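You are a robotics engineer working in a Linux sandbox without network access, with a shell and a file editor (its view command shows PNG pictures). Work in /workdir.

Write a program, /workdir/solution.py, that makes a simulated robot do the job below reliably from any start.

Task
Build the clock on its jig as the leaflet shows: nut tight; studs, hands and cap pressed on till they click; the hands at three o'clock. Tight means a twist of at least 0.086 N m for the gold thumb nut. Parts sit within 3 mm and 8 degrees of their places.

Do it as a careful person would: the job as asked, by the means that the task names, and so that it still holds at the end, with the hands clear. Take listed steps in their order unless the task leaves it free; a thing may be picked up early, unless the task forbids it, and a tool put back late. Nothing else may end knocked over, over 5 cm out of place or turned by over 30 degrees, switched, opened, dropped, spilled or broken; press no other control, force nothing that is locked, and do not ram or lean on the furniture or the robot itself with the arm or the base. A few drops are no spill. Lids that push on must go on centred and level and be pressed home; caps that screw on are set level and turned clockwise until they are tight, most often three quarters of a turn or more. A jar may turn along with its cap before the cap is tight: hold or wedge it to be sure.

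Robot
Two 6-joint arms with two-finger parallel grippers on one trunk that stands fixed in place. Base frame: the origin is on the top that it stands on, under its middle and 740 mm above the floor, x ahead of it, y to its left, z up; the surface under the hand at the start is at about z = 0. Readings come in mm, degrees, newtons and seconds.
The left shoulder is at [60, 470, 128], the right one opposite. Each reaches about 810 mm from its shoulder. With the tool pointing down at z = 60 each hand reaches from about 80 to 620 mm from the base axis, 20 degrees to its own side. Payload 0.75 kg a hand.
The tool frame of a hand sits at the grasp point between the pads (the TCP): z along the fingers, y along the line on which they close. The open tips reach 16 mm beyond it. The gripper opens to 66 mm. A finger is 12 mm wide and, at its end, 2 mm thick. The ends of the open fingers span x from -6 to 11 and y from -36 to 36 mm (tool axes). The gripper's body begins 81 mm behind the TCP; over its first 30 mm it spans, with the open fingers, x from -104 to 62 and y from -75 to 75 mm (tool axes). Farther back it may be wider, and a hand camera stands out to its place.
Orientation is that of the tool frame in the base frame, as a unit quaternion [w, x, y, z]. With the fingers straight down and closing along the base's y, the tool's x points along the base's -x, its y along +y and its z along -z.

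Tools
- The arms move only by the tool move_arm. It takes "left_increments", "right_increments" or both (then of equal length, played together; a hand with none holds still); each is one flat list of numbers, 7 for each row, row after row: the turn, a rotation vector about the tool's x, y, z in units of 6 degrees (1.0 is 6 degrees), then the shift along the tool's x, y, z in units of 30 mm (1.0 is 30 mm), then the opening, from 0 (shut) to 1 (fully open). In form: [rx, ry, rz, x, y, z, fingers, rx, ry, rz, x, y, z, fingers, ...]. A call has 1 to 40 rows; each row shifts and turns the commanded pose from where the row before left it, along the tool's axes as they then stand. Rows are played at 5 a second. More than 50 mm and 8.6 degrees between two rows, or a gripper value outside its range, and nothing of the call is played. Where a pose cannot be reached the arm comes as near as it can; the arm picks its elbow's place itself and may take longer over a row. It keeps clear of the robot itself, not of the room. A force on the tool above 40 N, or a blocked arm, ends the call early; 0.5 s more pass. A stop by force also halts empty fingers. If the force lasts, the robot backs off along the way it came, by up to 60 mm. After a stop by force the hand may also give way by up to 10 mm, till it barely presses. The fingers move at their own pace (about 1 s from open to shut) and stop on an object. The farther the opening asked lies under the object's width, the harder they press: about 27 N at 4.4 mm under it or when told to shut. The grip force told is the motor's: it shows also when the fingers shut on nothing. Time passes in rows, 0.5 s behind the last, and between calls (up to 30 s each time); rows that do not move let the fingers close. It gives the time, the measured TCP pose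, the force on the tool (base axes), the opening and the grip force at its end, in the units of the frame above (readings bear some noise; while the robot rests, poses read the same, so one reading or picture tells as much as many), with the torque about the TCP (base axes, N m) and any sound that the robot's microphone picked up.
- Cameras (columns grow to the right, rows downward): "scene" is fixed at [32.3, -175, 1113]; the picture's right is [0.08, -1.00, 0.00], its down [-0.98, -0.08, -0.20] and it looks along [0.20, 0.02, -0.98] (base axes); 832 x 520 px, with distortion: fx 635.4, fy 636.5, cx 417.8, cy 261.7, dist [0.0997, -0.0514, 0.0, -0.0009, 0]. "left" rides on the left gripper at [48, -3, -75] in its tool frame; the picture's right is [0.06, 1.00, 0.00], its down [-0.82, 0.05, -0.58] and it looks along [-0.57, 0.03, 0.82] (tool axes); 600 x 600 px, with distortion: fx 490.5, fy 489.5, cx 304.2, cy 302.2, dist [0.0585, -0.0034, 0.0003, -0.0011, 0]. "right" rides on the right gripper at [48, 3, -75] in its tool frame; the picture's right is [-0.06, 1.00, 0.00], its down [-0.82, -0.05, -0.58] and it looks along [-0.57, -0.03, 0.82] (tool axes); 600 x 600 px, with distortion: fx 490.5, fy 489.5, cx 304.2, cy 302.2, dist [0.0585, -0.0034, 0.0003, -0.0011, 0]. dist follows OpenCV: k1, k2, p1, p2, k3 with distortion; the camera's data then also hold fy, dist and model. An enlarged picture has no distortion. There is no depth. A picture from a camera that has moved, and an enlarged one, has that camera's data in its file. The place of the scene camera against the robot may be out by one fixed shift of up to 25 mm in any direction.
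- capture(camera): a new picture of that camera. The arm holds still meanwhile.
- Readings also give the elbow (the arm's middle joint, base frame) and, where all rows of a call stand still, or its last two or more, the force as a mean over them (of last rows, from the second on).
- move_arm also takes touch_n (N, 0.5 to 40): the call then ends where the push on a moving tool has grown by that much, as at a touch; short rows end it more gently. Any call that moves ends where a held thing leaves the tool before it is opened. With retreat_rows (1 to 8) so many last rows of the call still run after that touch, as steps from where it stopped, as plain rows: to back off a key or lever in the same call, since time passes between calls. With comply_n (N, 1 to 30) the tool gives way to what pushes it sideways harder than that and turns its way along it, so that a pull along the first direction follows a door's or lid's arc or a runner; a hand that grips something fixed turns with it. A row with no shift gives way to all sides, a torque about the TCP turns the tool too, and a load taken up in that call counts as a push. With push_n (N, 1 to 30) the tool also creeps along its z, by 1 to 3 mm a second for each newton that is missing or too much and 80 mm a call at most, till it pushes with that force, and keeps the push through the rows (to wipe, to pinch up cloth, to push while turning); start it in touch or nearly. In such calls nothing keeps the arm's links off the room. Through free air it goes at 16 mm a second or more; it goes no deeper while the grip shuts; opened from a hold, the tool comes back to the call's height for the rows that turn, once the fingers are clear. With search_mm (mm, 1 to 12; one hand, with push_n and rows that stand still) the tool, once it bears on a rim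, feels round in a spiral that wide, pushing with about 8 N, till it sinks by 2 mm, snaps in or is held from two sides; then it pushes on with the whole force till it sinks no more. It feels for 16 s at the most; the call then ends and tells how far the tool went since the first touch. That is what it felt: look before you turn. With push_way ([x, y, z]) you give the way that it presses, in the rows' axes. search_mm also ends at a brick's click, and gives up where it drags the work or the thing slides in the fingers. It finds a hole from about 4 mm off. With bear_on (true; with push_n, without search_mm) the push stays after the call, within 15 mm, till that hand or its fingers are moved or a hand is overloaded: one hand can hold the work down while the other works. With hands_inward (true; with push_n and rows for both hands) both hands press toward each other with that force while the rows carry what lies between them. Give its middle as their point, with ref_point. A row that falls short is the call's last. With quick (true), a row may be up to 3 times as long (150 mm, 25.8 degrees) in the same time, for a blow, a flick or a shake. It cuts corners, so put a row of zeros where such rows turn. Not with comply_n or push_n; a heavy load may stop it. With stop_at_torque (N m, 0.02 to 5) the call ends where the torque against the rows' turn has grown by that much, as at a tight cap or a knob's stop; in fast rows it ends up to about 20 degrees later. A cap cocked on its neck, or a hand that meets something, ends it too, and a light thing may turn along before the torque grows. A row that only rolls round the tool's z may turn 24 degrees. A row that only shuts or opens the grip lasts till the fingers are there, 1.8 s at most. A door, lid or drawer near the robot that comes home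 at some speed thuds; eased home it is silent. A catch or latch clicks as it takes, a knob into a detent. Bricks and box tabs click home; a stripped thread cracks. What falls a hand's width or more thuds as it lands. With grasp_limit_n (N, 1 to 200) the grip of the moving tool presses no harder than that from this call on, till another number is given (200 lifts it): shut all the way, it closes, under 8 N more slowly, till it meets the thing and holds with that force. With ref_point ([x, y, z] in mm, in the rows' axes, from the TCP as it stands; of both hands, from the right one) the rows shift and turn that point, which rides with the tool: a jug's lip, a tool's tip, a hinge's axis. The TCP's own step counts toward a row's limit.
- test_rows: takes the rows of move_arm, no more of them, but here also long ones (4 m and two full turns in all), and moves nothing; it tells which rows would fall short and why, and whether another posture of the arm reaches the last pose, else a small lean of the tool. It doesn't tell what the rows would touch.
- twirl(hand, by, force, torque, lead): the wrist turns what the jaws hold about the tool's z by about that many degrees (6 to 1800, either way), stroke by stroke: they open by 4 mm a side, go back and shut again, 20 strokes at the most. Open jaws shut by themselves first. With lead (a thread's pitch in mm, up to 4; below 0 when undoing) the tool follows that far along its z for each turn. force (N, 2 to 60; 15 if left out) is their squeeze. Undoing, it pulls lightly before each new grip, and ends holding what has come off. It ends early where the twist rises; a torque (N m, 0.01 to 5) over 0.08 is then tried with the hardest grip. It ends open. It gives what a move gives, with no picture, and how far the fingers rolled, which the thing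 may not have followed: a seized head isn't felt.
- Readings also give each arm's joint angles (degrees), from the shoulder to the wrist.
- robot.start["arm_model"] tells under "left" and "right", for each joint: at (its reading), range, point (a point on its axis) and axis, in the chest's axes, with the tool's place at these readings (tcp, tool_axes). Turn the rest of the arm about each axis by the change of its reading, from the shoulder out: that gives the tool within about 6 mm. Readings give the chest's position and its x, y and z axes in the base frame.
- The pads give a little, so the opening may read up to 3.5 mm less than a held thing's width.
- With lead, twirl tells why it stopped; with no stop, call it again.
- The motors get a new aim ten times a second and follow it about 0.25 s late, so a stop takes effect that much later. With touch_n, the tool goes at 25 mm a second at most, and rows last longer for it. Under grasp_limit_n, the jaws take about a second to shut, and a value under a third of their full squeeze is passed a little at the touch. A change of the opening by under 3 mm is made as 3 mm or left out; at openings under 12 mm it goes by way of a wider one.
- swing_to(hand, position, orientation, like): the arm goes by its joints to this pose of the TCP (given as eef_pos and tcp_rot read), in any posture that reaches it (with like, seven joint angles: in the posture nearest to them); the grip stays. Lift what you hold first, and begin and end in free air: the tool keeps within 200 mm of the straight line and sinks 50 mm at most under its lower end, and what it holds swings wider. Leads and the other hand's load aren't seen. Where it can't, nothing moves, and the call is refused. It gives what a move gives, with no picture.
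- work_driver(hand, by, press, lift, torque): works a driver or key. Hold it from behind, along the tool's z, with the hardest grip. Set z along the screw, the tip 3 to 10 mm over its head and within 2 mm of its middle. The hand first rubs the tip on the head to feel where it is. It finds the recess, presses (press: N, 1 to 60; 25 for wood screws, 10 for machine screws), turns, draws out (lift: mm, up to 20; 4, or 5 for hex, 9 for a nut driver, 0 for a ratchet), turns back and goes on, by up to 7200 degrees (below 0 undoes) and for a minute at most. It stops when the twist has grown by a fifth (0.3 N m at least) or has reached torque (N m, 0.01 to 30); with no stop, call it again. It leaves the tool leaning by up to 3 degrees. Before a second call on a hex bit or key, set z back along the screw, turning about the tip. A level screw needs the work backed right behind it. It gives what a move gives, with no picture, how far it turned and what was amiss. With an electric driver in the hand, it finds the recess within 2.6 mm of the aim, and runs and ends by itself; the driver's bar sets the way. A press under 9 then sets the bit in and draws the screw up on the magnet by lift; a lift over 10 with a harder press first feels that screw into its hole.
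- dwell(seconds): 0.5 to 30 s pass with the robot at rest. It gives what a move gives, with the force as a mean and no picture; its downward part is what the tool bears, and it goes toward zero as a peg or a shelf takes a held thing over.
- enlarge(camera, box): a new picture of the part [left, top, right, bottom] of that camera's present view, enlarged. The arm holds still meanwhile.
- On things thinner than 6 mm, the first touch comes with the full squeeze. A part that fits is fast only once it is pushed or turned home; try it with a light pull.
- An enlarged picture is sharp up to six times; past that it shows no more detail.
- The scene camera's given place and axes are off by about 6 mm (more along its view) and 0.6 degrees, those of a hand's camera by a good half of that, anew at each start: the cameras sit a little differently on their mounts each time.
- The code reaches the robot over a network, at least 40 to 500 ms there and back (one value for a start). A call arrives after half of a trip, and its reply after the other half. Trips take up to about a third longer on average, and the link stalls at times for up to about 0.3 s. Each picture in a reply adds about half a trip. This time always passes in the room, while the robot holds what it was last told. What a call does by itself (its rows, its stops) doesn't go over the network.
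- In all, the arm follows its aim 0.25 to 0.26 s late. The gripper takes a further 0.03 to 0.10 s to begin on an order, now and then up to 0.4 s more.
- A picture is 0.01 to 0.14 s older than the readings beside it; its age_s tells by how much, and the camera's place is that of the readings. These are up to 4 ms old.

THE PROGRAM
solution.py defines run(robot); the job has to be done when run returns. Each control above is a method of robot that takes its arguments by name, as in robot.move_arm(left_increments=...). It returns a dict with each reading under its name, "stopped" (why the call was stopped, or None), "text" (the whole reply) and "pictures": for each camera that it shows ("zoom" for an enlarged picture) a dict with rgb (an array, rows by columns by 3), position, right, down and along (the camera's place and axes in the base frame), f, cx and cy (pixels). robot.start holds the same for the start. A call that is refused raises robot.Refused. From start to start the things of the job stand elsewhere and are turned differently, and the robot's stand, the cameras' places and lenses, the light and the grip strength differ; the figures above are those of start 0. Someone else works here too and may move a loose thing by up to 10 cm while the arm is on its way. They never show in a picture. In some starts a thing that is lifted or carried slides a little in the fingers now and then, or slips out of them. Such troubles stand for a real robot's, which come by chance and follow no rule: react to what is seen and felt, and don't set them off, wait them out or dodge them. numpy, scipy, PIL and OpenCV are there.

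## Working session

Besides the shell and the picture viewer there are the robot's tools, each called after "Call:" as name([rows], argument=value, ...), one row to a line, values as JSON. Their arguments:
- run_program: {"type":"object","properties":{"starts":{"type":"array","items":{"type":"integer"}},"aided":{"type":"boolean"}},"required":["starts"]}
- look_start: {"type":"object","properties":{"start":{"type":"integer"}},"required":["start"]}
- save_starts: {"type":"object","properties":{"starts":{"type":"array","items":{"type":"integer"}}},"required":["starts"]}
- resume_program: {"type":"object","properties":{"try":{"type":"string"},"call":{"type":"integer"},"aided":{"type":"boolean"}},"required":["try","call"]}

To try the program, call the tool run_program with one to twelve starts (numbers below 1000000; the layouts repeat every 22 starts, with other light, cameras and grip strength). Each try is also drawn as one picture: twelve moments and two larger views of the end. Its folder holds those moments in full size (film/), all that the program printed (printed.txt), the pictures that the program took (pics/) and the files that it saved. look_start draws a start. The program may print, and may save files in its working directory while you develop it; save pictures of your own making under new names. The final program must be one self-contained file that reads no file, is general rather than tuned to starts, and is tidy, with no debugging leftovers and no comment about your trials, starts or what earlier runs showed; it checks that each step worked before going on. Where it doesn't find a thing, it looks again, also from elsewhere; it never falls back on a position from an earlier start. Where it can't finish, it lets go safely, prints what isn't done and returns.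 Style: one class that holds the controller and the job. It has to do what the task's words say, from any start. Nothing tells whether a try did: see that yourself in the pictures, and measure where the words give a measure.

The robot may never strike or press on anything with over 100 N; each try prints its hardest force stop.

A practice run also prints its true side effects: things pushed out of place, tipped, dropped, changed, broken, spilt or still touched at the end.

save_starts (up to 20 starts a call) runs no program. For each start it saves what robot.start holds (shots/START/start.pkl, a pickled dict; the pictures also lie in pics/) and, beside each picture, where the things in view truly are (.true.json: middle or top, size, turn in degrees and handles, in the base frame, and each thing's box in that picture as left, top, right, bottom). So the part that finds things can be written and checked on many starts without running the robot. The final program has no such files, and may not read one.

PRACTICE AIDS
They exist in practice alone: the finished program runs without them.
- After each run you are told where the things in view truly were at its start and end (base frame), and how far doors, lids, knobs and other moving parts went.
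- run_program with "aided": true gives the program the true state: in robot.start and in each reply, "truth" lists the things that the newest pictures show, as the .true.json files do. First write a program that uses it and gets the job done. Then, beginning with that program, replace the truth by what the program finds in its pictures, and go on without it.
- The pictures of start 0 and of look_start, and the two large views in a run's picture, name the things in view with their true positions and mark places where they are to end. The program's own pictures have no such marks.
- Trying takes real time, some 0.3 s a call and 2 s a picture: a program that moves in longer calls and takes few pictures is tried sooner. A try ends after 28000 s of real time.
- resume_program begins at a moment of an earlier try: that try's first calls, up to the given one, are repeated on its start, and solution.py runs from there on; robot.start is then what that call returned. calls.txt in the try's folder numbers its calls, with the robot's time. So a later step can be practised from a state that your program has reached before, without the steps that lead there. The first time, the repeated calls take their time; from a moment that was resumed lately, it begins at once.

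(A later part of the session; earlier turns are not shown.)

```bash
cd /workdir && ls && wc -l src/*.py && cat mk.py && cat src/e_job.py
```

```text
base.py
bound.pkl
dev.py
dial_ortho.npy
dialm.py
e.py
ed.py
err.pkl
err.py
err2.py
err3.py
err4.py
fing.py
fits.py
fr.py
jigm.py
kin.py
lib.py
matm.py
mk.py
mont.py
o.sh
ortho.py
p.py
pics
q.py
rings.py
runs
shape.py
shots
solution.py
src
src_v1
start0
t1.py
t2.py
t3.py
t4.py
t5.py
t6.py
t7.py
t8.py
t_scan.py
tr.py
v
views.pkl
vis.py
x1.py
x2.py
x3.py
x4.py
x5.py
x6.py
x7.py
xc.py
  213 src/a_geometry.py
  248 src/b_shapes.py
  196 src/c_vision.py
  335 src/d_control.py
  638 src/e_job.py
   98 src/z_dev.py
 1728 total
import sys,glob,base64,zlib
# mk.py [final] [exp=file] [state=run/tag]
o=dict(a.split('=') if '=' in a else (a,1) for a in sys.argv[1:])
s=''.join(open(f).read() for f in sorted(glob.glob('src/[a-y]_*.py')))
open('lib.py','w').write(s)
if 'final' not in o:
    s+=open('src/z_dev.py').read()
    if 'exp' in o: s+=open(o['exp']).read()
    if 'state' in o:
        r,t=o['state'].split('/'); s+='\nSTATE = %r\n'%base64.b64encode(zlib.compress(open(glob.glob(f'runs/{r}*/state_{t}.pkl')[0],'rb').read())).decode()
    if 'stop' in o: s+='\nSTOP = %s\n'%o['stop']
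    if 'mishap' in o.get('state',''): s+='\nSTOCK = True\n'
compile(s,'s','exec'); open('solution.py','w').write(s)

    # ------------------------------------------------------------------------------------ survey

    def shape_of(self, name):
        """What there is to be seen of one of the big things by now."""
        parts = [part for part in self.parts if part.on == name]
        if name == "mat":
            return joined([mat_shape] + [placed(part.pose, part_shape(part.name, 12)) for part in parts])
        if name == "dial":
            return covered(dial_shape, [(apply(part.pose, (0, 0, z)), KINDS[part.name].radius + 1.5)
                                        for part in parts for z in (0.1, KINDS[part.name].height)])
        return jig_shape if name == "jig" else nested_shape if "movement" in self.built else movement_shape

    def closer(self, name, least=0.45):
        """Fits a thing to an enlarged picture of the scene camera, and gives that picture if it fits."""
        view = self.overlook(self.where(name)[:3, 3], THINGS[name].radius)
        return view if self.observe(view, name, least) else None

    def search(self, name):
        """Seeks a thing all over the bench."""
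        view = self.overlook()
        for height in THINGS[name].heights:
            fit = scan(view, self.shape_of(name), height, (80, -580), (680, 280), THINGS[name].yaws, 2, 10)[0]
            if fit.match > 0.45:
                self.believe(name, pose(fit.pose[:3, :3], (*fit.pose[:2, 3], height)), 30, 30, 0, 0, 0, 4)
                if self.observe(view, name, 0.4):
                    self.doubt(name, 1, 1, 5 * (name == "movement"), 0, 0, 1)
                    return self.closer(name)
        return None

    def find(self, name):
        """Finds one of the big things, if need be with the arms moved aside, and gives a close picture of it."""
        view = self.search(name)
        for x, y in LOOKOUTS:
            if not view:
                for arm in (self.right, self.left):
                    self.swing(arm, tool_at((x, y * arm.side, 190), 45 * arm.side))
                view = self.search(name)
        if not view:
            raise Unfinished("the %s was not found" % name)
        if name == "movement":
            self.find_hanger(view)
        return view

    def find_hanger(self, view):
        """The movement's case is square, so its hanger tells which way round it lies."""
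        def contrast(turned):
            T = inv(view.camera) @ self.where("movement") @ pose(rz(turned))
            on, *beside = (sample(view.image, pixels(view, apply(T, [[(x, y, 1) for x in range(40, 49) for y in ys]])))[0].mean(0)
                           for ys in ((-7, 7), (14, 16), (-14, -16)))
            return min(abs(np.log(on / off)).mean() + 3 * np.log(on / off) @ (-1, 0, 1) for off in beside)

        self.anchors["movement"] = self.anchors["movement"] @ pose(rz(max((0, 90, 180, 270), key=contrast)))

    def sort_studs(self, view):
        """The four yellowest studs are the gold ones."""
        studs = [part for part in self.parts if KINDS[part.name].peg]
        tops = np.array([apply(inv(view.camera) @ self.place_of(stud), (0, 0, 10)) for stud in studs])
        red, _, blue = sample(cv2.blur(view.image, (9, 9)), pixels(view, tops)[None])[0].T
        for rank, index in enumerate(np.argsort(blue / (red + 1))):
            studs[index].name = "gold stud" if rank < 4 else "pearl stud"

    def survey(self):
        """Finds the things, then looks at them with each hand from several sides, which shows the arms' errors."""
        for name in ("dial", "jig", "movement"):
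            self.find(name)
        self.sort_studs(self.find("mat"))
        self.stand = self.where("dial")[:3, 3]
        for arm in (self.right, self.left):
            self.swing(arm, tool_at((300, -380 * arm.side, 190), 20 * arm.side))
            self.calibrate(arm)
        for arm, views in ((self.left, (("dial", -60, 0), ("dial", -130, -35), ("jig", -70, -20), ("dial", 0, -35))),
                           (self.right, (("dial", 60, 0), ("dial", 0, -35), ("jig", -40, -35), ("jig", 45, 0)))):
            for name, yaw, lean in views:
                self.travel(arm, backed(tool_at((*self.where(name)[:2, 3], 40), yaw, lean), THINGS[name].radius - 10), opening=OPEN)
                self.observe(self.look(arm), name)
            self.park(arm)

    def take_stock(self):
        """Checks that the big things are where they were, and finds those that are not."""
        for arm in (self.left, self.right):
            self.park(arm)
        carried = {"dial": ("jig", "movement"), "movement": ("movement",)}
        followers = [name for done in self.built for name in carried.get(done, ())]
        for name in THINGS:
            if name not in followers:
                self.doubt(name, 1, 1, 0, 0, 0, 0.5)
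                if not self.closer(name):
                    self.find(name)
        if "jig" in followers:
            self.believe("jig", raised(self.where("dial"), -DIAL_Z), 1, 1, 0, 0, 0, 1)
        if "movement" in followers:
            self.believe("movement", self.nest(), 0.6, 0.6, 0, 0, 0, 1)

    def park(self, arm):
        """Takes the arm out of the scene camera's way."""
        self.travel(arm, tool_at((130, -230, 170), 70) if arm is self.right else tool_at((300, 380, 170), -20))

    # ---------------------------------------------------------------------------------- handling

    def grasp(self, arm, place, width, shape, hulls, turns):
        """Shuts the fingers on a thing of that width which lies at a place."""
        held = self.fingers(arm, 0)
        if not width - 4.5 < held < width + 1.5:
            self.fingers(arm, min(held + 14, OPEN))
            raise Mishap("the fingers missed it")
        arm.load = SimpleNamespace(pose=inv(self.tool(arm)) @ place, width=held, shape=shape, hulls=hulls, turns=turns)

    def release(self, arm, opening):
        """Takes the strain out of the arm, then opens the fingers."""
        arm.load = None
        self.play(arm, [self.angles(arm)], learn=0)
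        self.fingers(arm, opening)

    def carried(self, arm):
        return self.tool(arm) @ arm.load.pose

    def bring(self, arm, place, pace, **options):
        """Moves the held thing to a place."""
        return self.move(arm, place @ inv(arm.load.pose), pace, **options)

    def clicked(self):
        return self.sounds[-1:] in (["snap"], ["click"])

    def see_work(self, arm, base):
        view = self.look(arm)
        for name in ("jig", "movement") if base == "movement" else (base,):
            self.observe(view, name)
        return view

    def lower(self, arm, base, aim, entry, until, step):
        """Lowers the held thing into its hole or along its shaft, which it meets at the height entry above its
        home, down to the height until.  Where it catches, it is lifted and aimed anew, or it feels its way in."""
        def height():
            return self.carried(arm)[2, 3] - aim(0)[2, 3]

        def sinks(aside):
            before = height()
            for depth in (step, step + 2):
                self.bring(arm, aside @ aim(before - depth), 3, learn=0)
                say('      off', (self.carried(arm) - aim(0))[:3, 3].round(1), tries)
                if before - height() > 1.2 or height() < until:
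                    return True
            return False

        catch = entry
        for tries in range(9):
            aside = shift(*rz(137 * tries) @ (0.6 * np.sqrt(max(tries - 2, 0)), 0, 0))
            self.bring(arm, aside @ aim(catch + 7), 3)
            self.see_work(arm, base)
            for above in (4, 1.5):
                self.bring(arm, aside @ aim(catch + above), 3, learn=0.5 * (catch > entry - 2 or above > 2))
            while height() > until and not self.clicked() and sinks(aside):
                pass
            if height() < until + 0.6 or self.clicked():
                return
            if tries % 3 == 2 or height() < until + 1.8:
                self.feel(arm)
                if height() < until + 1.6 or self.clicked():
                    return
            if entry + 1 < height() < entry + 6:    # it hangs lower in the fingers than the camera can tell
                sight = arm.load.pose[:3, 3] - arm.lens[:3, 3]
                arm.load.pose[:3, 3] -= sight * (height() - entry) / (self.tool(arm)[2, :3] @ sight)
            catch = height()
        raise Mishap("it doesn't go on")

    def press(self, arm, forces):
        """Presses down from where the hand rests, harder each time, till there is a click."""
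        rest = self.angles(arm)
        for force in forces:
            if self.clicked() or self.reply[arm.name + "_contact_force"][2] > 32:
                break
            self.play(arm, [rest - force * GIVE * jacobian(rest, arm.side)[2]], learn=0)

    # ---------------------------------------------------------------------------------- movement

    def movement_grip(self, yaw, lean):
        level = rz(-yaw_of(self.where("movement")))
        return self.where("movement") @ pose(level) @ tool_at((0, 0, 28), yaw, lean) @ shift(z=3)

    def nest(self, height=0):
        return raised(self.where("jig"), NEST_Z + height)

    def seat_movement(self):
        def merit(option):
            arm, yaw, lean = option
            take = self.movement_grip(yaw, lean)
            return self.ease(arm, take, self.nest() @ inv(self.where("movement")) @ take) + lean / 10

        self.busy = "movement"
        arm = self.left if self.left.load else self.right
        if not arm.load:
            arm, yaw, lean = max(itertools.product((self.right, self.left), range(-180, 180, 10), (0, -20, -35, -45, -55)), key=merit)
            say('plan', arm.name, yaw, lean, merit((arm, yaw, lean)))
            self.travel(arm, backed(self.movement_grip(yaw, lean), 80), opening=OPEN)
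            self.doubt("movement", 2, 2, 2, 0, 0, 2)
            for distance, pace, opening in ((25, 15, OPEN), (6, 6, 30), (0, 3, 30)):
                if not self.observe(self.look(arm), "movement"):
                    raise Mishap("it is not where it was")
                self.move(arm, backed(self.movement_grip(yaw, lean), distance), pace, opening=opening)
            self.grasp(arm, self.where("movement"), 8, movement_shape, MOVEMENT_HULLS, True)
            self.move(arm, raised(self.tool(arm), 20))
            self.look(arm)
        self.travel(arm, self.nest(30) @ inv(arm.load.pose), 110)
        self.see_work(arm, "jig")
        self.lower(arm, "jig", self.nest, NEST_WALL, 2.2, 3)
        self.release(arm, 30)
        self.move(arm, backed(self.tool(arm), 70), opening=OPEN)
        self.believe("movement", self.nest(), 2, 2, 2, 2, 2, 4)
        self.see_work(arm, "movement")
        self.park(arm)
        seen = self.closer("jig") and self.closer("movement")
        off = gap(self.where("movement"), self.nest())
        say('NEST', off)
        if not seen or norm(off[:2]) > 2.5 or off[2] > 4 or norm(off[3:]) > 4:
            raise Mishap("it doesn't lie in its nest")
        self.believe("movement", self.nest(), 0.6, 0.6, 0, 0, 0, 1)

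    # -------------------------------------------------------------------------------------- dial

    @staticmethod
    def tipped(side, angle, pivot):
        """The dial with its rim raised at one side, about a line that lies beyond its middle."""
        return pose(rz(side)) @ shift(-pivot) @ pose(ry(-angle)) @ shift(pivot) @ pose(rz(-side))

    @staticmethod
    def rim_grip(side, roll):
        return tool_at(rz(side) @ (DIAL_R - 24, 0, DIAL_H / 2), side + 180, -90, roll)

    def plan_dial(self):
        def merit(option):
            arm, side, roll = option
            take = raised(self.where("dial") @ self.tipped(side, 16, 25) @ self.rim_grip(side, roll), -4)
            put = raised(self.where("jig"), 62) @ self.tipped(side, 8, 0) @ self.rim_grip(side, roll)
            tools = take, take @ shift(z=-45), put, put @ shift(z=-45)
            return (self.ease(arm, *(raised(T, 14) for T in tools), raised(take, 50), raised(tools[3], 45))
                    + 4 * (15 <= side % 60 <= 45))

        best = max(itertools.product((self.right, self.left), range(0, 360, 5), (90, -90)), key=merit)
        say('plan', best[0].name, best[1:], merit(best))
        return best

    def take_dial(self, arm, side, roll):
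        """Takes the dial by its rim; the shutting fingers tip it up on its stand."""
        def grip(out, up):
            dial = self.where("dial") @ shift(*rz(side) @ (out, 0, up)) @ self.tipped(side, 16, 25)
            return dial @ self.rim_grip(side, roll)

        self.travel(arm, grip(40, 45), opening=OPEN)
        for out, up in ((35, 12), (28, -4)):
            if not self.observe(self.look(arm), "dial"):
                raise Mishap("it is not where it was")
            self.move(arm, grip(out, up), 7)
        self.move(arm, grip(0, -4), 6)
        self.move(arm, grip(0, 0), 1, opening=0, learn=0)
        self.grasp(arm, self.tool(arm) @ inv(self.rim_grip(side, roll)), DIAL_H, dial_shape, [], True)
        self.move(arm, raised(self.tool(arm), 55), 8)
        self.see_dial(arm)
        self.bring(arm, pose(self.carried(arm)[:3, :3], (*self.carried(arm)[:2, 3], 112)) @ self.tipped(side, -10, 0), 10)

    def see_dial(self, arm):
        """Finds how the held dial lies in the fingers."""
        self.believe("dial", self.carried(arm), 3, 3, 3, 3, 3, 3)
        if not self.closer("dial"):
            self.doubt("dial", 15, 15, 0, 0, 0, 8)
            self.closer("dial")
        say('  dial in hand', gap(inv(self.tool(arm)) @ self.where("dial"), arm.load.pose))
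        arm.load.pose = inv(self.tool(arm)) @ self.where("dial")

    def thread_dial(self, arm, side):
        """Lowers the dial over the shaft as far as the hand can go, with its notch above the pin."""
< truncated lines 348-420 >
... ground(self, point):
        """The big thing that is nearest to a point, and the height of what lies under the point."""
        flat = np.array([(point[0], point[1], 0)])
        dial = self.where("dial")[:3, 3]
        things = (("dial", from_post(flat, dial, DIAL_R, 1)[0], dial[2] + DIAL_H),
                  ("mat", from_block(flat, self.where("mat"), 145, 100, 1)[0], MAT_Z),
                  ("jig", from_block(flat, self.where("jig"), 95, 95, 1)[0], JIG_Z))
        name, distance, height = min(things, key=lambda thing: max(thing[1], 0))
        return name, height * (distance <= 0)

    def sights(self, point):
        """Pictures in which to seek a part that was last at a point, each with the place that it shows."""
        places = [point] + sorted((np.array([x, y, 0]) for x in (170, 390) for y in (-450, -230, -10)), key=lambda at: norm(at - point))
        for place in places:
            yield self.overlook((*place[:2], MAT_Z), 135), place
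        for place, yaw in itertools.product(places[:3], (0, 110)):
            lookout = backed(tool_at((*place[:2], MAT_Z), yaw), 160)
            if self.ease(self.right, lookout) > 0:
                self.travel(self.right, lookout, opening=OPEN)
                yield self.see_work(self.right, self.ground(place)[0]), place

    def find_part(self, part):
        """Seeks a part that was moved or dropped."""
        kind, shape = KINDS[part.name], part_shape(part.name)
        for view, place in self.sights(part.last_seen):
            to_camera, eye = inv(view.camera), view.camera[:3, 3]
            for other in self.parts:
                for hull in part_hulls(other.name) if other.on else ():
                    hide(view, apply(to_camera @ self.place_of(other), hull), 2)
            fits = scan(view, shape, MAT_Z, place[:2] - 125, place[:2] + 125, range(0, 360, 6) if kind.blade else [0], 0.8, 8)
            for fit in fits:
                at = fit.pose[:3, 3]
                for _ in range(2):
                    base, height = self.ground(at)
                    at = eye + (at - eye) * (height - eye[2]) / (at[2] - eye[2])
                say('  candidate', at.round(), 'm%.2f s%.2f' % (fit.match, fit.score))
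                if fit.match > 0.7 and all(norm(at - tried) > 6 for tried in part.tried):
                    part.tried.append(at)
                    part.on, part.pose, part.doubt = base, inv(self.where(base)) @ pose(fit.pose[:3, :3], at), 4
                    return
        raise Unfinished("the %s was not found" % part.name)

    def finger_room(self, T, part):
        """How far the opened fingers stay from what lies around a part."""
        width = 2 * KINDS[part.name].radius + 14
        at = np.vstack([apply(T, finger_corners(width, side, (0, 10, 20, 40, 62))) for side in (1, -1)])
        dial = self.where("dial")[:3, 3]
        distances = [from_post(at, apply(self.where("mat"), peg), 10, 30) for peg in PEGS if part.doubt > 1]
        if part.on != "dial":
            distances.append(from_post(at, dial, DIAL_R, dial[2] + DIAL_H))
        for other in self.parts:
            if other.on and other is not part:
                kind, place = KINDS[other.name], self.place_of(other)
                distances.append(from_post(at, place[:3, 3], kind.radius, place[2, 3] + kind.height))
        return np.min(distances)

    def plan_part(self, part, base, home):
        """The lean of the hand, and its yaws at the part and at its home."""
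        arm, kind, here, there = self.right, KINDS[part.name], self.place_of(part), self.where(base) @ home
        yaws = heading(here[:3, 3] - shoulder(arm.side)) + np.arange(-180, 180, 15)
        inward = heading(self.where(base)[:3, 3] - there[:3, 3]) if kind.peg else 50

        def taking(yaw):
            T = tool_at(apply(here, (0, 0, kind.grip)), yaw, lean)
            return min(self.ease(arm, T, backed(T, 40)), 5 * self.finger_room(T, part)) - abs(wrap(yaw - 20)) / 40

        def putting(yaw):
            T = tool_at(apply(there, (0, 0, kind.grip)), yaw, lean)
            return self.ease(arm, T, raised(T, 40)) - abs(wrap(yaw - 50)) / 40 - max(abs(wrap(yaw - inward)) - 80, 0) / 10 * bool(kind.peg)

        options = []
        for lean in (0, 10, 20, 30, -15, -30):
            if kind.blade:
                pairs = [(yaw_of(here) + end + angle, yaw_of(there) + end + angle) for end in (0, 180) for angle in range(-45, 46, 15)]
            else:
                pairs = [(max(yaws, key=taking), max(yaws, key=putting))]
            options += [(min(taking(a), putting(b)) - abs(lean) / 2, lean, a, b) for a, b in pairs]
            if max(options)[0] > 9:
                break
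        say('plan', part.name, np.round(max(options), 1))
        return max(options)[1:]

    def take(self, arm, part, yaw, lean):
        kind, shape = KINDS[part.name], part_shape(part.name)

        def grip(distance):
            tips = apply(self.place_of(part), (0, 0, kind.grip))
            return backed(tool_at((*tips[:2], max(tips[2], self.ground(tips)[1])), yaw, lean), distance)

        self.travel(arm, grip(32), opening=OPEN)
        for distance, pace, doubt in ((14, 6, part.doubt), (5, 3, 1)):
            fit = fit_pose(self.see_work(arm, part.on), shape, self.place_of(part), spread(doubt, doubt, 0, 0, 0, 3 * bool(kind.blade)))
            say('  part m%.2f' % fit.match, fit.step.round(1))
            if fit.match < 0.5:
                part.on = None
                raise Mishap("it is not where it was")
            part.pose = inv(self.where(part.on)) @ fit.pose
            self.move(arm, grip(distance), pace, opening=2 * kind.radius + 14)
        for _ in range(3):
            self.move(arm, grip(0), 3)
            if norm((tips_of(self.tool(arm)) - tips_of(grip(0))) * (1, 1, 1.3)) < 1.3:
                break
        self.grasp(arm, self.place_of(part), 2 * kind.radius, shape, part_hulls(part.name), bool(kind.blade))
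        say('  grip', arm.load.pose[:3, 3])
        arm.load.pose[1, 3] = 0
        part.on, part.tried = None, []
        self.move(arm, raised(self.tool(arm), 22), 6, learn=0)
        self.look(arm)

    def put(self, arm, part, base, home):
        kind = KINDS[part.name]

        def aim(height):
            place = self.where(base) @ home
            return pose(rz(yaw_of(place) if kind.blade else arm.load.yaw), apply(place, (0, 0, height)))

        self.travel(arm, aim(kind.entry + 16) @ inv(arm.load.pose))
        self.see_work(arm, base)
        self.sounds.clear()
        self.lower(arm, base, aim, kind.entry, kind.free, 4.5 if kind.bore > 4 else 3)
        if kind.clicks and not kind.blade:
            self.press(arm, (11, 16))
        self.release(arm, 2 * kind.radius + 12)
        part.on, part.pose, part.placed = base, home, True

    def inspect(self, arm, part):
        """Draws the hand up from a part that is in place, and gives how far the part is from its home."""
        kind = KINDS[part.name]
        self.move(arm, raised(self.tool(arm), 18), 6, opening=2 * kind.radius + 16, learn=0)
        fit = fit_pose(self.see_work(arm, part.on), part_shape(part.name), self.place_of(part),
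                       spread(0.2, 0.2, 2, 0, 0, 6 * bool(kind.blade)))
        say('LEFT', part.name, self.sounds, 'm%.2f' % fit.match, fit.step.round(1))
        if fit.match < 0.35 and not self.clicked():
            part.on, part.placed = None, False
            raise Mishap("it did not stay in its place")
        return fit.step

    def regrip(self, arm, part, height, yaw):
        """Shuts the upright fingers on a part that is in place, at a height above its home."""
        for above in (9, 3, 0):
            self.move(arm, tool_at(apply(self.place_of(part), (0, 0, height + above)), yaw), 3 + above / 3)
        self.fingers(arm, 0)

    def set_hand(self, arm, part, within):
        """Turns a clock hand by its hub till it points as it should."""
        for _ in range(4):
            off = self.inspect(arm, part)
            if abs(off[5]) < within:
                return
            yaw, height = camera_yaw(self.tool(arm)), KINDS[part.name].grip + 1.5
            self.regrip(arm, part, height, yaw)
            self.play(arm, [self.angles(arm) + (0, 0, 0, 0, 0, arm.side * off[5])], learn=0)
            self.release(arm, 2 * KINDS[part.name].radius + 12)
        raise Mishap("it doesn't point as it should")

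    def press_home(self, arm, part):
        """Presses on the top of a part with the finger tips."""
        kind = KINDS[part.name]
        top = tool_at(apply(self.place_of(part), (0, 0, kind.height + 1)), camera_yaw(self.tool(arm)))
        self.move(arm, raised(top, 16), 6)
        self.fingers(arm, 8 if kind.bore else 0)
        for height in (8, 3, -1):
            self.move(arm, raised(top, height), 3, learn=0.5 * (height > 0))
        self.press(arm, (14, 19, 24, 29, 34))
        self.move(arm, raised(top, 3), 4, learn=0)
        say('PRESSED', self.sounds)
        if not self.clicked():
            raise Mishap("it did not click")

    def tighten(self, arm, nut):
        """Turns the nut clockwise, stroke by stroke, till its twist holds the wrist back."""
        def height():
            return max(7 - 0.75 * nut.turned / 360, 3)

        def roll(yaws):
            path = [self.angles(arm)]
            for angle in yaws:
                path.append(self.angles_for(arm, tool_at(apply(self.place_of(nut), (0, 0, height())), angle), path[-1]))
            self.play(arm, path[1:], learn=0)
            return (path[-1] - self.angles(arm))[5]

        middle = self.angles(arm)[0]
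        yaw, most, twist, proof = middle - self.angles(arm)[5], max(nut.turned, 2200) + 900, 0, 0
        self.regrip(arm, nut, height(), yaw)
        while proof < 2 * TIGHT:
            if yaw < middle - 160 or nut.turned > most:
                self.release(arm, 40)
                if nut.turned > most:
                    raise Mishap("it doesn't get tight")
                roll(np.linspace(yaw, middle + 165, 41)[1:])
                yaw = middle + 165
                self.see_work(arm, "dial")
                self.settle(arm, tool_at(apply(self.place_of(nut), (0, 0, height())), yaw), 1.2, 2)
                self.fingers(arm, 0)
            step = min(10 if twist > 0.07 else 40, yaw - middle + 165)
            behind = roll(np.linspace(yaw, yaw - step, 6)[1:])
            yaw, nut.turned = yaw - step, nut.turned + step
            felt = -self.reading(arm)[:3, 2] @ self.reply[arm.name + "_moment"]
            twist = (WRIST_STIFFNESS * behind + felt) / 2
            proof = max(proof + twist - 1.4 * TIGHT, 0)
            say('      nut %.0f lag %.3f felt %.3f proof %.2f' % (nut.turned, WRIST_STIFFNESS * behind, felt, proof))
        self.release(arm, 36)
        if self.inspect(arm, nut)[2] > 2.5:
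            raise Mishap("it is not down on its washer")

    def fit_part(self, part, base, home):
        """Takes a part from wherever it is to its home and makes it fast."""
        arm, kind = self.right, KINDS[part.name]
        try:
            if part.placed:
                self.travel(arm, tool_at(apply(self.place_of(part), (0, 0, kind.height + 4)), 45), opening=2 * kind.radius + 16)
            else:
                if not arm.load:
                    if not part.on:
                        self.find_part(part)
                    lean, take_yaw, put_yaw = self.plan_part(part, base, home)
                    self.take(arm, part, take_yaw, lean)
                    arm.load.yaw = yaw_of(tool_at((0, 0, 0), put_yaw, lean) @ arm.load.pose)
                self.put(arm, part, base, home)
            if kind.blade:
                self.set_hand(arm, part, 2.5)
            else:
                self.inspect(arm, part)
            if part.name == "nut":
                self.tighten(arm, part)
            if kind.clicks and not self.clicked():
                self.press_home(arm, part)
                if kind.blade:
                    self.set_hand(arm, part, 4)
        finally:
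            part.last_seen = tips_of(self.tool(arm))

    # ------------------------------------------------------------------------------------- steps

    def steps(self):
        """The leaflet's steps, each as its name, a method and its arguments."""
        def fitting(name, base, home):
            spare = [part for part in self.parts if part.name == name and not part.placed]
            return name, self.fit_part, max(spare, key=lambda part: part.pose[0, 3]), base, home

        yield "survey", self.survey
        yield "movement", self.seat_movement
        yield fitting("rubber washer", "movement", shift(z=CASE_H))
        yield "dial", self.lay_dial
        yield fitting("steel washer", "dial", shift(z=DIAL_H))
        yield fitting("nut", "dial", shift(z=DIAL_H + 1.6))
        for hour in (0, 3, 6, 9, 1, 2, 4, 5, 7, 8, 10, 11):
            yield fitting("pearl stud" if hour % 3 else "gold stud", "dial", pose(position=hole_place(hour)))
        yield fitting("hour hand", "dial", pose(rz(-90), (0, 0, DIAL_H + 13)))
        yield fitting("minute hand", "dial", shift(z=DIAL_H + 21.5))
        yield fitting("cap", "dial", shift(z=DIAL_H + 30.5))

    def attempt(self, name, step, *arguments):
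        """Does a step; after a mishap it looks at the bench anew and goes on from how things then are."""
        for _ in range(6):
            try:
                step(*arguments)
                self.built.append(name)
                return
            except Mishap as trouble:
                print("%s: %s" % (name, trouble))
                say('MISHAP', name, trouble)
                mark(self, 'mishap')
            finally:
                self.busy = None
            self.take_stock()
        raise Unfinished("the %s could not be fitted" % name)

    def let_go(self, arm):
        """Sets down on the mat what the hand still holds."""
        if arm.load:
            place = pose(rz(yaw_of(self.carried(arm))), apply(self.where("mat"), (70, 0, MAT_Z)))
            self.travel(arm, raised(place, 25) @ inv(arm.load.pose))
            self.bring(arm, place, 3, learn=0)
            self.release(arm, min(self.width(arm) + 14, OPEN))

    def build(self):
        try:
            for number, step in enumerate(self.steps()):
                self.attempt(*step)
                mark(self, str(len(self.built)))
        except (Unfinished, self.robot.Refused) as trouble:
            left = ", ".join(name for name, count in LEAFLET if self.built.count(name) < count)
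            print("Stopped: %s. Not done: %s." % (trouble, left))
            mark(self, 'fail')
        for arm in (self.left, self.right) if self.stand is not None else ():
            for last_step in (self.let_go, self.park):
                try:
                    last_step(arm)
                except (Unfinished, Mishap, self.robot.Refused) as trouble:
                    print("The %s hand: %s" % (arm.name, trouble))


def run(robot):
    ClockBuilder(robot).build()
```

```bash
cd /workdir && cat src/d_control.py
```

```text
# -------------------------------------------------------------------------------------- the job

class Unfinished(Exception):
    """A step of the job could not be done."""


class Mishap(Exception):
    """Something went wrong that another attempt may put right."""


class ClockBuilder:
    """The controller and the job."""

    def __init__(self, robot):
        self.robot, self.reply = robot, robot.start
        self.right, self.left = self.new_arm("right", 1), self.new_arm("left", -1)
        doubts = {"right": ARM_DOUBT, "left": ARM_DOUBT, "scene": np.array([15, 15, 18, 0.6, 0.6, 0.6]),
                  **{name: np.zeros(6) for name in THINGS}}
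        ends = np.cumsum([len(doubt) for doubt in doubts.values()])
        self.slots = {name: np.arange(end - len(doubt), end) for (name, doubt), end in zip(doubts.items(), ends)}
        self.errors = np.zeros(ends[-1])
        self.covariance = spread(*np.concatenate(list(doubts.values())))
        self.anchors = {}
        self.scene = self.scene_view(robot.start["pictures"]["scene"])
        self.parts = [SimpleNamespace(name=name, on="mat", pose=pose(rz(yaw), place), doubt=1, placed=False, tried=[], turned=0)
                      for name, place, yaw in POCKETS]
        self.stand = None       # the middle of the dial's stand
        self.busy = None        # the big thing that is being handled, which is no obstacle
        self.built = []
        self.sounds = []

    def new_arm(self, name, side):
        arm = SimpleNamespace(name=name, side=side, opening=OPEN, lag=np.zeros((2, 6)), adrift=False, load=None)
        arm.command = self.reading(arm)
        arm.lens = inv(arm.command) @ new_view(self.reply["pictures"][name]).camera
        arm.lens_doubt = spread(3, 3, 3.5, 0.45, 0.45, 0.45)
        return arm

    # ---------------------------------------------------------------------------------- readings

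    def call(self, control, **arguments):
        reply = getattr(self.robot, control)(**arguments)
        self.reply = {**self.reply, **reply}
        self.sounds += re.findall("snap|click|pop|crack", str(reply.get("heard")))
        return reply

    def reading(self, arm):
        w, x, y, z = self.reply[arm.name + "_tcp_rot"]
        return pose(Rotation.from_quat((x, y, z, w)).as_matrix(), self.reply[arm.name + "_eef_pos"])

    def angles(self, arm):
        """The joint angles, made finer by the tool's reading."""
        q = np.delete(self.reply[arm.name + "_joint angles"], 2)
        J = jacobian(q, arm.side)
        return q + np.linalg.solve(J.T @ J + np.eye(6), J.T @ gap(self.reading(arm), links(q, arm.side)[-1]))

    def width(self, arm):
        return self.reply[arm.name + "_gripper_width"]

    def tool(self, arm):
        """Where the tool truly is."""
        return nudge(self.reading(arm), arm_error(self.angles(arm), arm.side, self.errors[self.slots[arm.name]]))

    def angles_for(self, arm, T, near=np.zeros(6)):
        """What the joints read when the tool truly is at T."""
        q = posture(T, arm.side, near)
        for _ in range(3):
            q = posture(nudge(T, -arm_error(q, arm.side, self.errors[self.slots[arm.name]])), arm.side, q)
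        return np.clip(q, JOINT_RANGE[:, 0] + 2, JOINT_RANGE[:, 1] - 2)

    # ------------------------------------------------------------------------------------ moving

    def play(self, arm, path, opening=None, learn=0.5, **options):
        """Leads the joints along a path.  The commands run ahead by what the joints trail them, and what is
        left over at the end is learnt for each way of each joint."""
        arm.opening = arm.opening if opening is None else opening
        start = last = self.angles(arm)
        rows = []
        for q in path:
            way = np.clip((q - last) / 0.05, -1, 1)
            shares = np.array([1 + way, 1 - way]) / 2
            aim, last = links(q + trail(q, arm.side, way) + (shares * arm.lag).sum(0), arm.side)[-1], q
            step = gap(aim, arm.command)
            count = int(max(norm(step[:3]) / 49, norm(step[3:]) / 8.5)) + 1
            for _ in range(count):
                axes = arm.command[:3, :3].T
                rows.append(np.r_[axes @ step[3:] / count / 6, axes @ step[:3] / count / 30, arm.opening / OPEN])
                arm.command = nudge(arm.command, step / count)
        stopped = False
        while rows and not stopped:
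            self.call("move_arm", **{arm.name + "_increments": np.ravel(rows[:40]).tolist()}, **options)
            stopped, rows = bool(self.reply["stopped"]) or "out of reach" in self.reply["text"], rows[40:]
        q = self.angles(arm)
        arm.lag *= np.exp(-abs(q - start)[:3].max() / 60)
        if stopped:
            self.halted(arm)
        else:
            arm.lag += learn * shares * np.clip(last - q, -0.5, 0.5)
        self.loosen(arm, q - start)
        self.check_grip(arm)
        return not stopped

    def halted(self, arm):
        """After a stop the arm is held where it is, by a command that is only roughly known."""
        q = self.angles(arm)
        down = np.sign(trail(q, arm.side, 0))
        arm.command, arm.adrift = links(q + down * np.maximum(down * trail(q, arm.side, -down), 0), arm.side)[-1], True

    def check_grip(self, arm):
        if arm.load and self.width(arm) < 0.5 * arm.load.width:
            arm.load = None
            raise Mishap("it slipped out of the fingers")

    def feel(self, arm):
        """Lets the held thing feel round for its hole under a light push."""
        self.call("move_arm", **{arm.name + "_increments": ([0] * 6 + [arm.opening / OPEN]) * 3},
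                  push_n=10, search_mm=4, push_way=(-self.tool(arm)[2, :3]).tolist())
        self.halted(arm)
        self.check_grip(arm)

    def loosen(self, arm, turned):
        """What is known of the joints' play fades as they turn."""
        slots = self.slots[arm.name][-6:]
        kept = np.exp(-(abs(turned) + 0.2 * abs(turned).max()) / 30)
        self.errors[slots] *= kept
        self.covariance[slots] *= kept[:, None]
        self.covariance[:, slots] *= kept
        self.covariance[slots, slots] += (1 - kept ** 2) * PLAY ** 2

    def straight(self, arm, start, goal, near, pace):
        step = gap(goal, start)
        count = int(max(norm(step[:3]) / pace, norm(step[3:]) / min(pace / 2, 7.5))) + 1
        path = [near]
        for k in range(count):
            path.append(self.angles_for(arm, nudge(start, step * (k + 1) / count), path[-1]))
        return path[1:]

    def move(self, arm, goal, pace=15, **options):
        """Moves in a straight line, by pace mm a row."""
        return self.play(arm, self.straight(arm, self.tool(arm), goal, self.angles(arm), pace), **options)

    def settle(self, arm, goal, within=0.5, tries=6):
        """Corrects the tool's place by the first three joints till it is within a distance of the goal."""
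        for _ in range(tries):
            off, q = tips_of(goal) - tips_of(self.tool(arm)), self.angles(arm)
            if norm(gap(goal, self.tool(arm))[3:]) > 1.2 or norm(off) > 8:
                self.move(arm, goal, 8)
            elif norm(off * (1, 1, 0.6)) > within:
                self.play(arm, [q + np.r_[np.linalg.solve(jacobian(q, arm.side)[:3, :3], off), 0, 0, 0]])
            else:
                break

    def swing(self, arm, goal):
        """Goes to a pose given outright, after which the commanded pose is known."""
        x, y, z, w = Rotation.from_matrix(goal[:3, :3]).as_quat()
        like = np.insert(posture(goal, arm.side, self.angles(arm)), 2, 0)
        self.call("swing_to", hand=arm.name, position=goal[:3, 3].tolist(), orientation=[w, x, y, z], like=like.tolist())
        arm.command, arm.adrift = goal, False

    def fingers(self, arm, opening, **options):
        arm.opening = opening
        self.call("move_arm", **{arm.name + "_increments": [0] * 6 + [opening / OPEN]}, **options)
        return self.width(arm)

    def travel(self, arm, goal, height=105, opening=None, pace=40):
        """Goes up till the fingers are above a height, across by the joints, and down."""
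        width = max(self.width(arm), opening or 0)
        for _ in range(3):
            start, q = self.tool(arm), self.angles(arm)
            routes = []
            for level in height + np.array([0, 30, 70, 130]):
                up, over = (self.aloft(arm, T, level - lowest(T, width)) for T in (start, goal))
                first, last = self.angles_for(arm, up, q), self.angles_for(arm, over, posture(goal, arm.side))
                across = self.sweep(arm, first, last, level, width, pace)
                ends = min(self.room(arm, first), self.room(arm, last), 15)
                routes.append((min(self.room(arm, at) for at in across) - ends, up, across, over))
                if routes[-1][0] > -3:
                    break
            _, up, across, over = max(routes, key=lambda route: route[0])
            rise = self.straight(arm, start, up, q, 0.7 * pace) if up[2, 3] > start[2, 3] + 1 else []
            if arm.adrift:
                self.play(arm, rise or [q], learn=0)
                self.swing(arm, arm.command)
                rise = []
            if self.play(arm, rise + across + self.straight(arm, over, goal, across[-1], 0.5 * pace), opening, 0):
                return
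            height = lowest(self.tool(arm), width) + 30
        raise Unfinished("the %s arm was stopped on its way" % arm.name)

    def aloft(self, arm, T, rise):
        """The tool raised, and also farther out where the arm would have to fold up too tightly."""
        outward = rz(heading(T[:3, 3] - shoulder(arm.side)))
        return max((shift(*outward @ (slant, 0, 1) * max(rise, 0)) @ T for slant in (0, 0.3, 0.6)),
                   key=lambda up: min(self.ease(arm, up), 15))

    def sweep(self, arm, first, last, level, width, pace):
        """Rows from one posture to another along which the fingers stay above a level."""
        fine = np.linspace(first, last, 21)
        tools = [links(q, arm.side)[-1] for q in fine]
        steps = np.array([gap(A, B) for A, B in zip(tools[1:], tools)])
        rows = np.r_[0, np.cumsum(np.max([norm(steps[:, :3], axis=1) / pace, norm(steps[:, 3:], axis=1) / 7.7,
                                          np.full(20, abs(last - first).max() / 20 / 10)], 0))]
        level = min(level, lowest(tools[0], width), lowest(tools[-1], width))
        path = []
        for share in np.interp(np.linspace(0, rows[-1], int(rows[-1]) + 2)[1:], rows, np.linspace(0, 1, 21)):
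            q = first + share * (last - first)
            q[1] += max(level - lowest(links(q, arm.side)[-1], width), 0) / min(jacobian(q, arm.side)[2, 1], -2)
            path.append(q)
        return path

    def room(self, arm, q):
        """The least distance of the arm from the things around it and from the ends of its joints."""
        at, radii = arm_balls(q + self.errors[self.slots[arm.name][:6]], arm.side)
        jig, dial, movement = (self.where(name)[:3, 3] for name in ("jig", "dial", "movement"))
        x, y, z = (at - (jig[0], jig[1], 0)).T
        other = self.left if arm is self.right else self.right
        leaflets = np.maximum((158 - x) * 0.85 + z * 0.53, np.minimum(abs(y + 5) - 222, 480 - y))
        distances = [z + 3, y + 402, 380 - x, leaflets, from_block(at, shift(jig[0], jig[1] + 600), 165, 255, 18),
                     from_post(at, np.zeros(2), 22, 2000), from_post(at, np.zeros(2), 50, 70),
                     from_post(at, jig, 88, 54), from_post(at, jig, 4, 86), from_block(at, self.where("jig"), 95, 95, 8),
                     from_block(at, self.where("mat"), 145, 100, 30), from_post(at, self.stand, 36, STAND_Z + 2),
                     from_post(at, shoulder(other.side), 105, 450)]
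        if self.busy != "dial":
            distances.append(from_post(at, dial, DIAL_R, dial[2] + DIAL_H))
        if self.busy != "movement":
            distances += [from_post(at, movement, 45, movement[2] + CASE_H), from_post(at, movement, 4, movement[2] + SHAFT_TOP)]
        return min((np.min(distances, 0) - radii).min(), from_itself(q, arm.side),
                   2 * np.minimum(q - JOINT_RANGE[:, 0], JOINT_RANGE[:, 1] - q).min())

    def ease(self, arm, *tools):
        """How well the arm can take these tool poses; below 0 it can't."""
        postures = [posture(T, arm.side) - self.errors[self.slots[arm.name][:6]] for T in tools]
        return min(min(self.room(arm, q), 2 * (abs(q[4]) - 8), 25) for q in postures)

    # ------------------------------------------------------------------------------------ seeing

    def where(self, name, errors=None):
        return nudge(self.anchors[name], (self.errors if errors is None else errors)[self.slots[name]])

    def believe(self, name, T, *doubts):
        """Forgets where a thing was, and takes it to be near T."""
        slots = self.slots[name]
        self.anchors[name], self.errors[slots] = T, 0
        self.covariance[slots], self.covariance[:, slots] = 0, 0
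        self.doubt(name, *doubts)

    def doubt(self, name, *doubts):
        self.covariance[np.ix_(self.slots[name], self.slots[name])] += spread(*doubts)

    def mounted(self, picture, source, mount):
        view = new_view(picture)
        given = view.camera
        view.source, view.mount = source, lambda errors: mount(given, errors[self.slots[source]])
        view.camera = view.mount(self.errors)
        return view

    def scene_view(self, picture):
        return self.mounted(picture, "scene", nudge)

    def overlook(self, point=None, radius=0):
        """A picture of the scene camera: all of it, or enlarged around a point."""
        if point is None:
            return self.scene_view(self.call("capture", camera="scene")["pictures"]["scene"])
        seen = apply(inv(self.scene.mount(self.errors)), point)
        size = np.array(self.scene.hidden.shape[::-1])
        half = size * np.clip(radius * self.scene.focal[0] / seen[2] / size[1], 1 / 12, 1 / 2)
        middle = np.clip(pixels(self.scene, seen), half, size - half)
        box = [int(round(edge)) for edge in np.r_[middle - half, middle + half]]
        return self.scene_view(self.call("enlarge", camera="scene", box=box)["pictures"]["zoom"])

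    def look(self, arm):
        """A picture of the hand's camera, with the fingers left out."""
        reading, q, lens = self.reading(arm), self.angles(arm), arm.lens
        view = self.mounted(self.call("capture", camera=arm.name)["pictures"][arm.name], arm.name,
                            lambda _, errors: nudge(reading, arm_error(q, arm.side, errors)) @ lens)
        for side in (1, -1):
            hide(view, apply(inv(lens), finger_corners(self.width(arm), side)))
        if arm.load and arm.load.hulls:
            self.check_load(arm, view)
        return view

    def check_load(self, arm, view):
        """Finds how the held thing lies in the fingers, and leaves it out of the view."""
        load, view.camera = arm.load, arm.lens
        roll = np.outer(*[np.r_[0, 0, 0, load.pose[:3, 2]]] * 2) * load.turns
        still = fit_pose(view, load.shape, load.pose, spread(0.4, 0.2, 0.15, 0.3, 1, 0.3) + 1.5 ** 2 * roll)
        slid = fit_pose(view, load.shape, load.pose, spread(2, 0.3, 2, 1, 5 if load.turns else 1.5, 1) + 8 ** 2 * roll)
        best = slid if slid.match > max(still.match + 0.2, 0.6) else still
        say('  load m%.2f' % still.match, still.step.round(1), 'm%.2f' % slid.match, slid.step.round(1), 'SLID' * (best is slid))
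        if best.match > 0.5:
            load.pose = best.pose
        for hull in load.hulls:
            hide(view, apply(inv(arm.lens) @ load.pose, hull))
        view.camera = view.mount(self.errors)

    def observe(self, view, name, least=0.45):
        """Fits a thing to a view and learns from the fit where it is and how the camera's carrier errs."""
        def seen(errors):
            return inv(view.mount(errors)) @ self.where(name, errors)

        def fitted(covariance):
            prior = (rates @ covariance @ rates.T + spread(0.12, 0.12, 0.12, 0.15, 0.15, 0.1)
                     + 0.003 ** 2 * np.outer(*[np.r_[guess[:3, 3], 0, 0, 0]] * 2))
            return align(view, self.shape_of(name), lambda step: nudge(guess, step), prior), prior

        guess, rates = seen(self.errors), np.zeros((6, len(self.errors)))
        for slot in np.r_[self.slots[view.source], self.slots[name]]:
            rates[:, slot] = gap(seen(self.errors + 0.01 * (np.arange(len(self.errors)) == slot)), guess) / 0.01
        fit, prior = fitted(self.covariance)
        if view.source != "scene" and (fit.match < 0.6 or fit.surprise > 5):    # the arm may err more than was thought
            wider = self.covariance.copy()
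            wider[np.ix_(*[self.slots[view.source]] * 2)] += spread(*0.3 * ARM_DOUBT)
            second = fitted(wider)
            if second[0].on_edge.sum() > 30 and second[0].match > (0.7 if fit.surprise > 5 else max(0.65, fit.match + 0.2)):
                say('WIDER', fit.match, fit.surprise)
                (fit, prior), self.covariance = second, wider
        if fit.match < least or fit.surprise > 7:
            return False
        gain = self.covariance @ rates.T @ inv(prior)
        change = gain @ fit.step
        self.errors += gain @ (gap(nudge(guess, fit.step), seen(self.errors + change)) + rates @ change)
        self.covariance -= gain @ (prior - fit.covariance) @ gain.T
        self.covariance = (self.covariance + self.covariance.T) / 2
        view.camera = view.mount(self.errors)
        return True

    def calibrate(self, arm):
        """Finds where the hand's camera sits from how the fingers show in it."""
        for opening in (OPEN, 14, 36):
            width = self.fingers(arm, opening)
            view = new_view(self.call("capture", camera=arm.name)["pictures"][arm.name])
            fit = align(view, lambda eye: finger_outline(width), lambda step: inv(nudge(arm.lens, step)), arm.lens_doubt)
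            if fit.match > 0.5:
                arm.lens, arm.lens_doubt = nudge(arm.lens, fit.step), fit.covariance + spread(0.1, 0.1, 0.3, 0, 0, 0)
```

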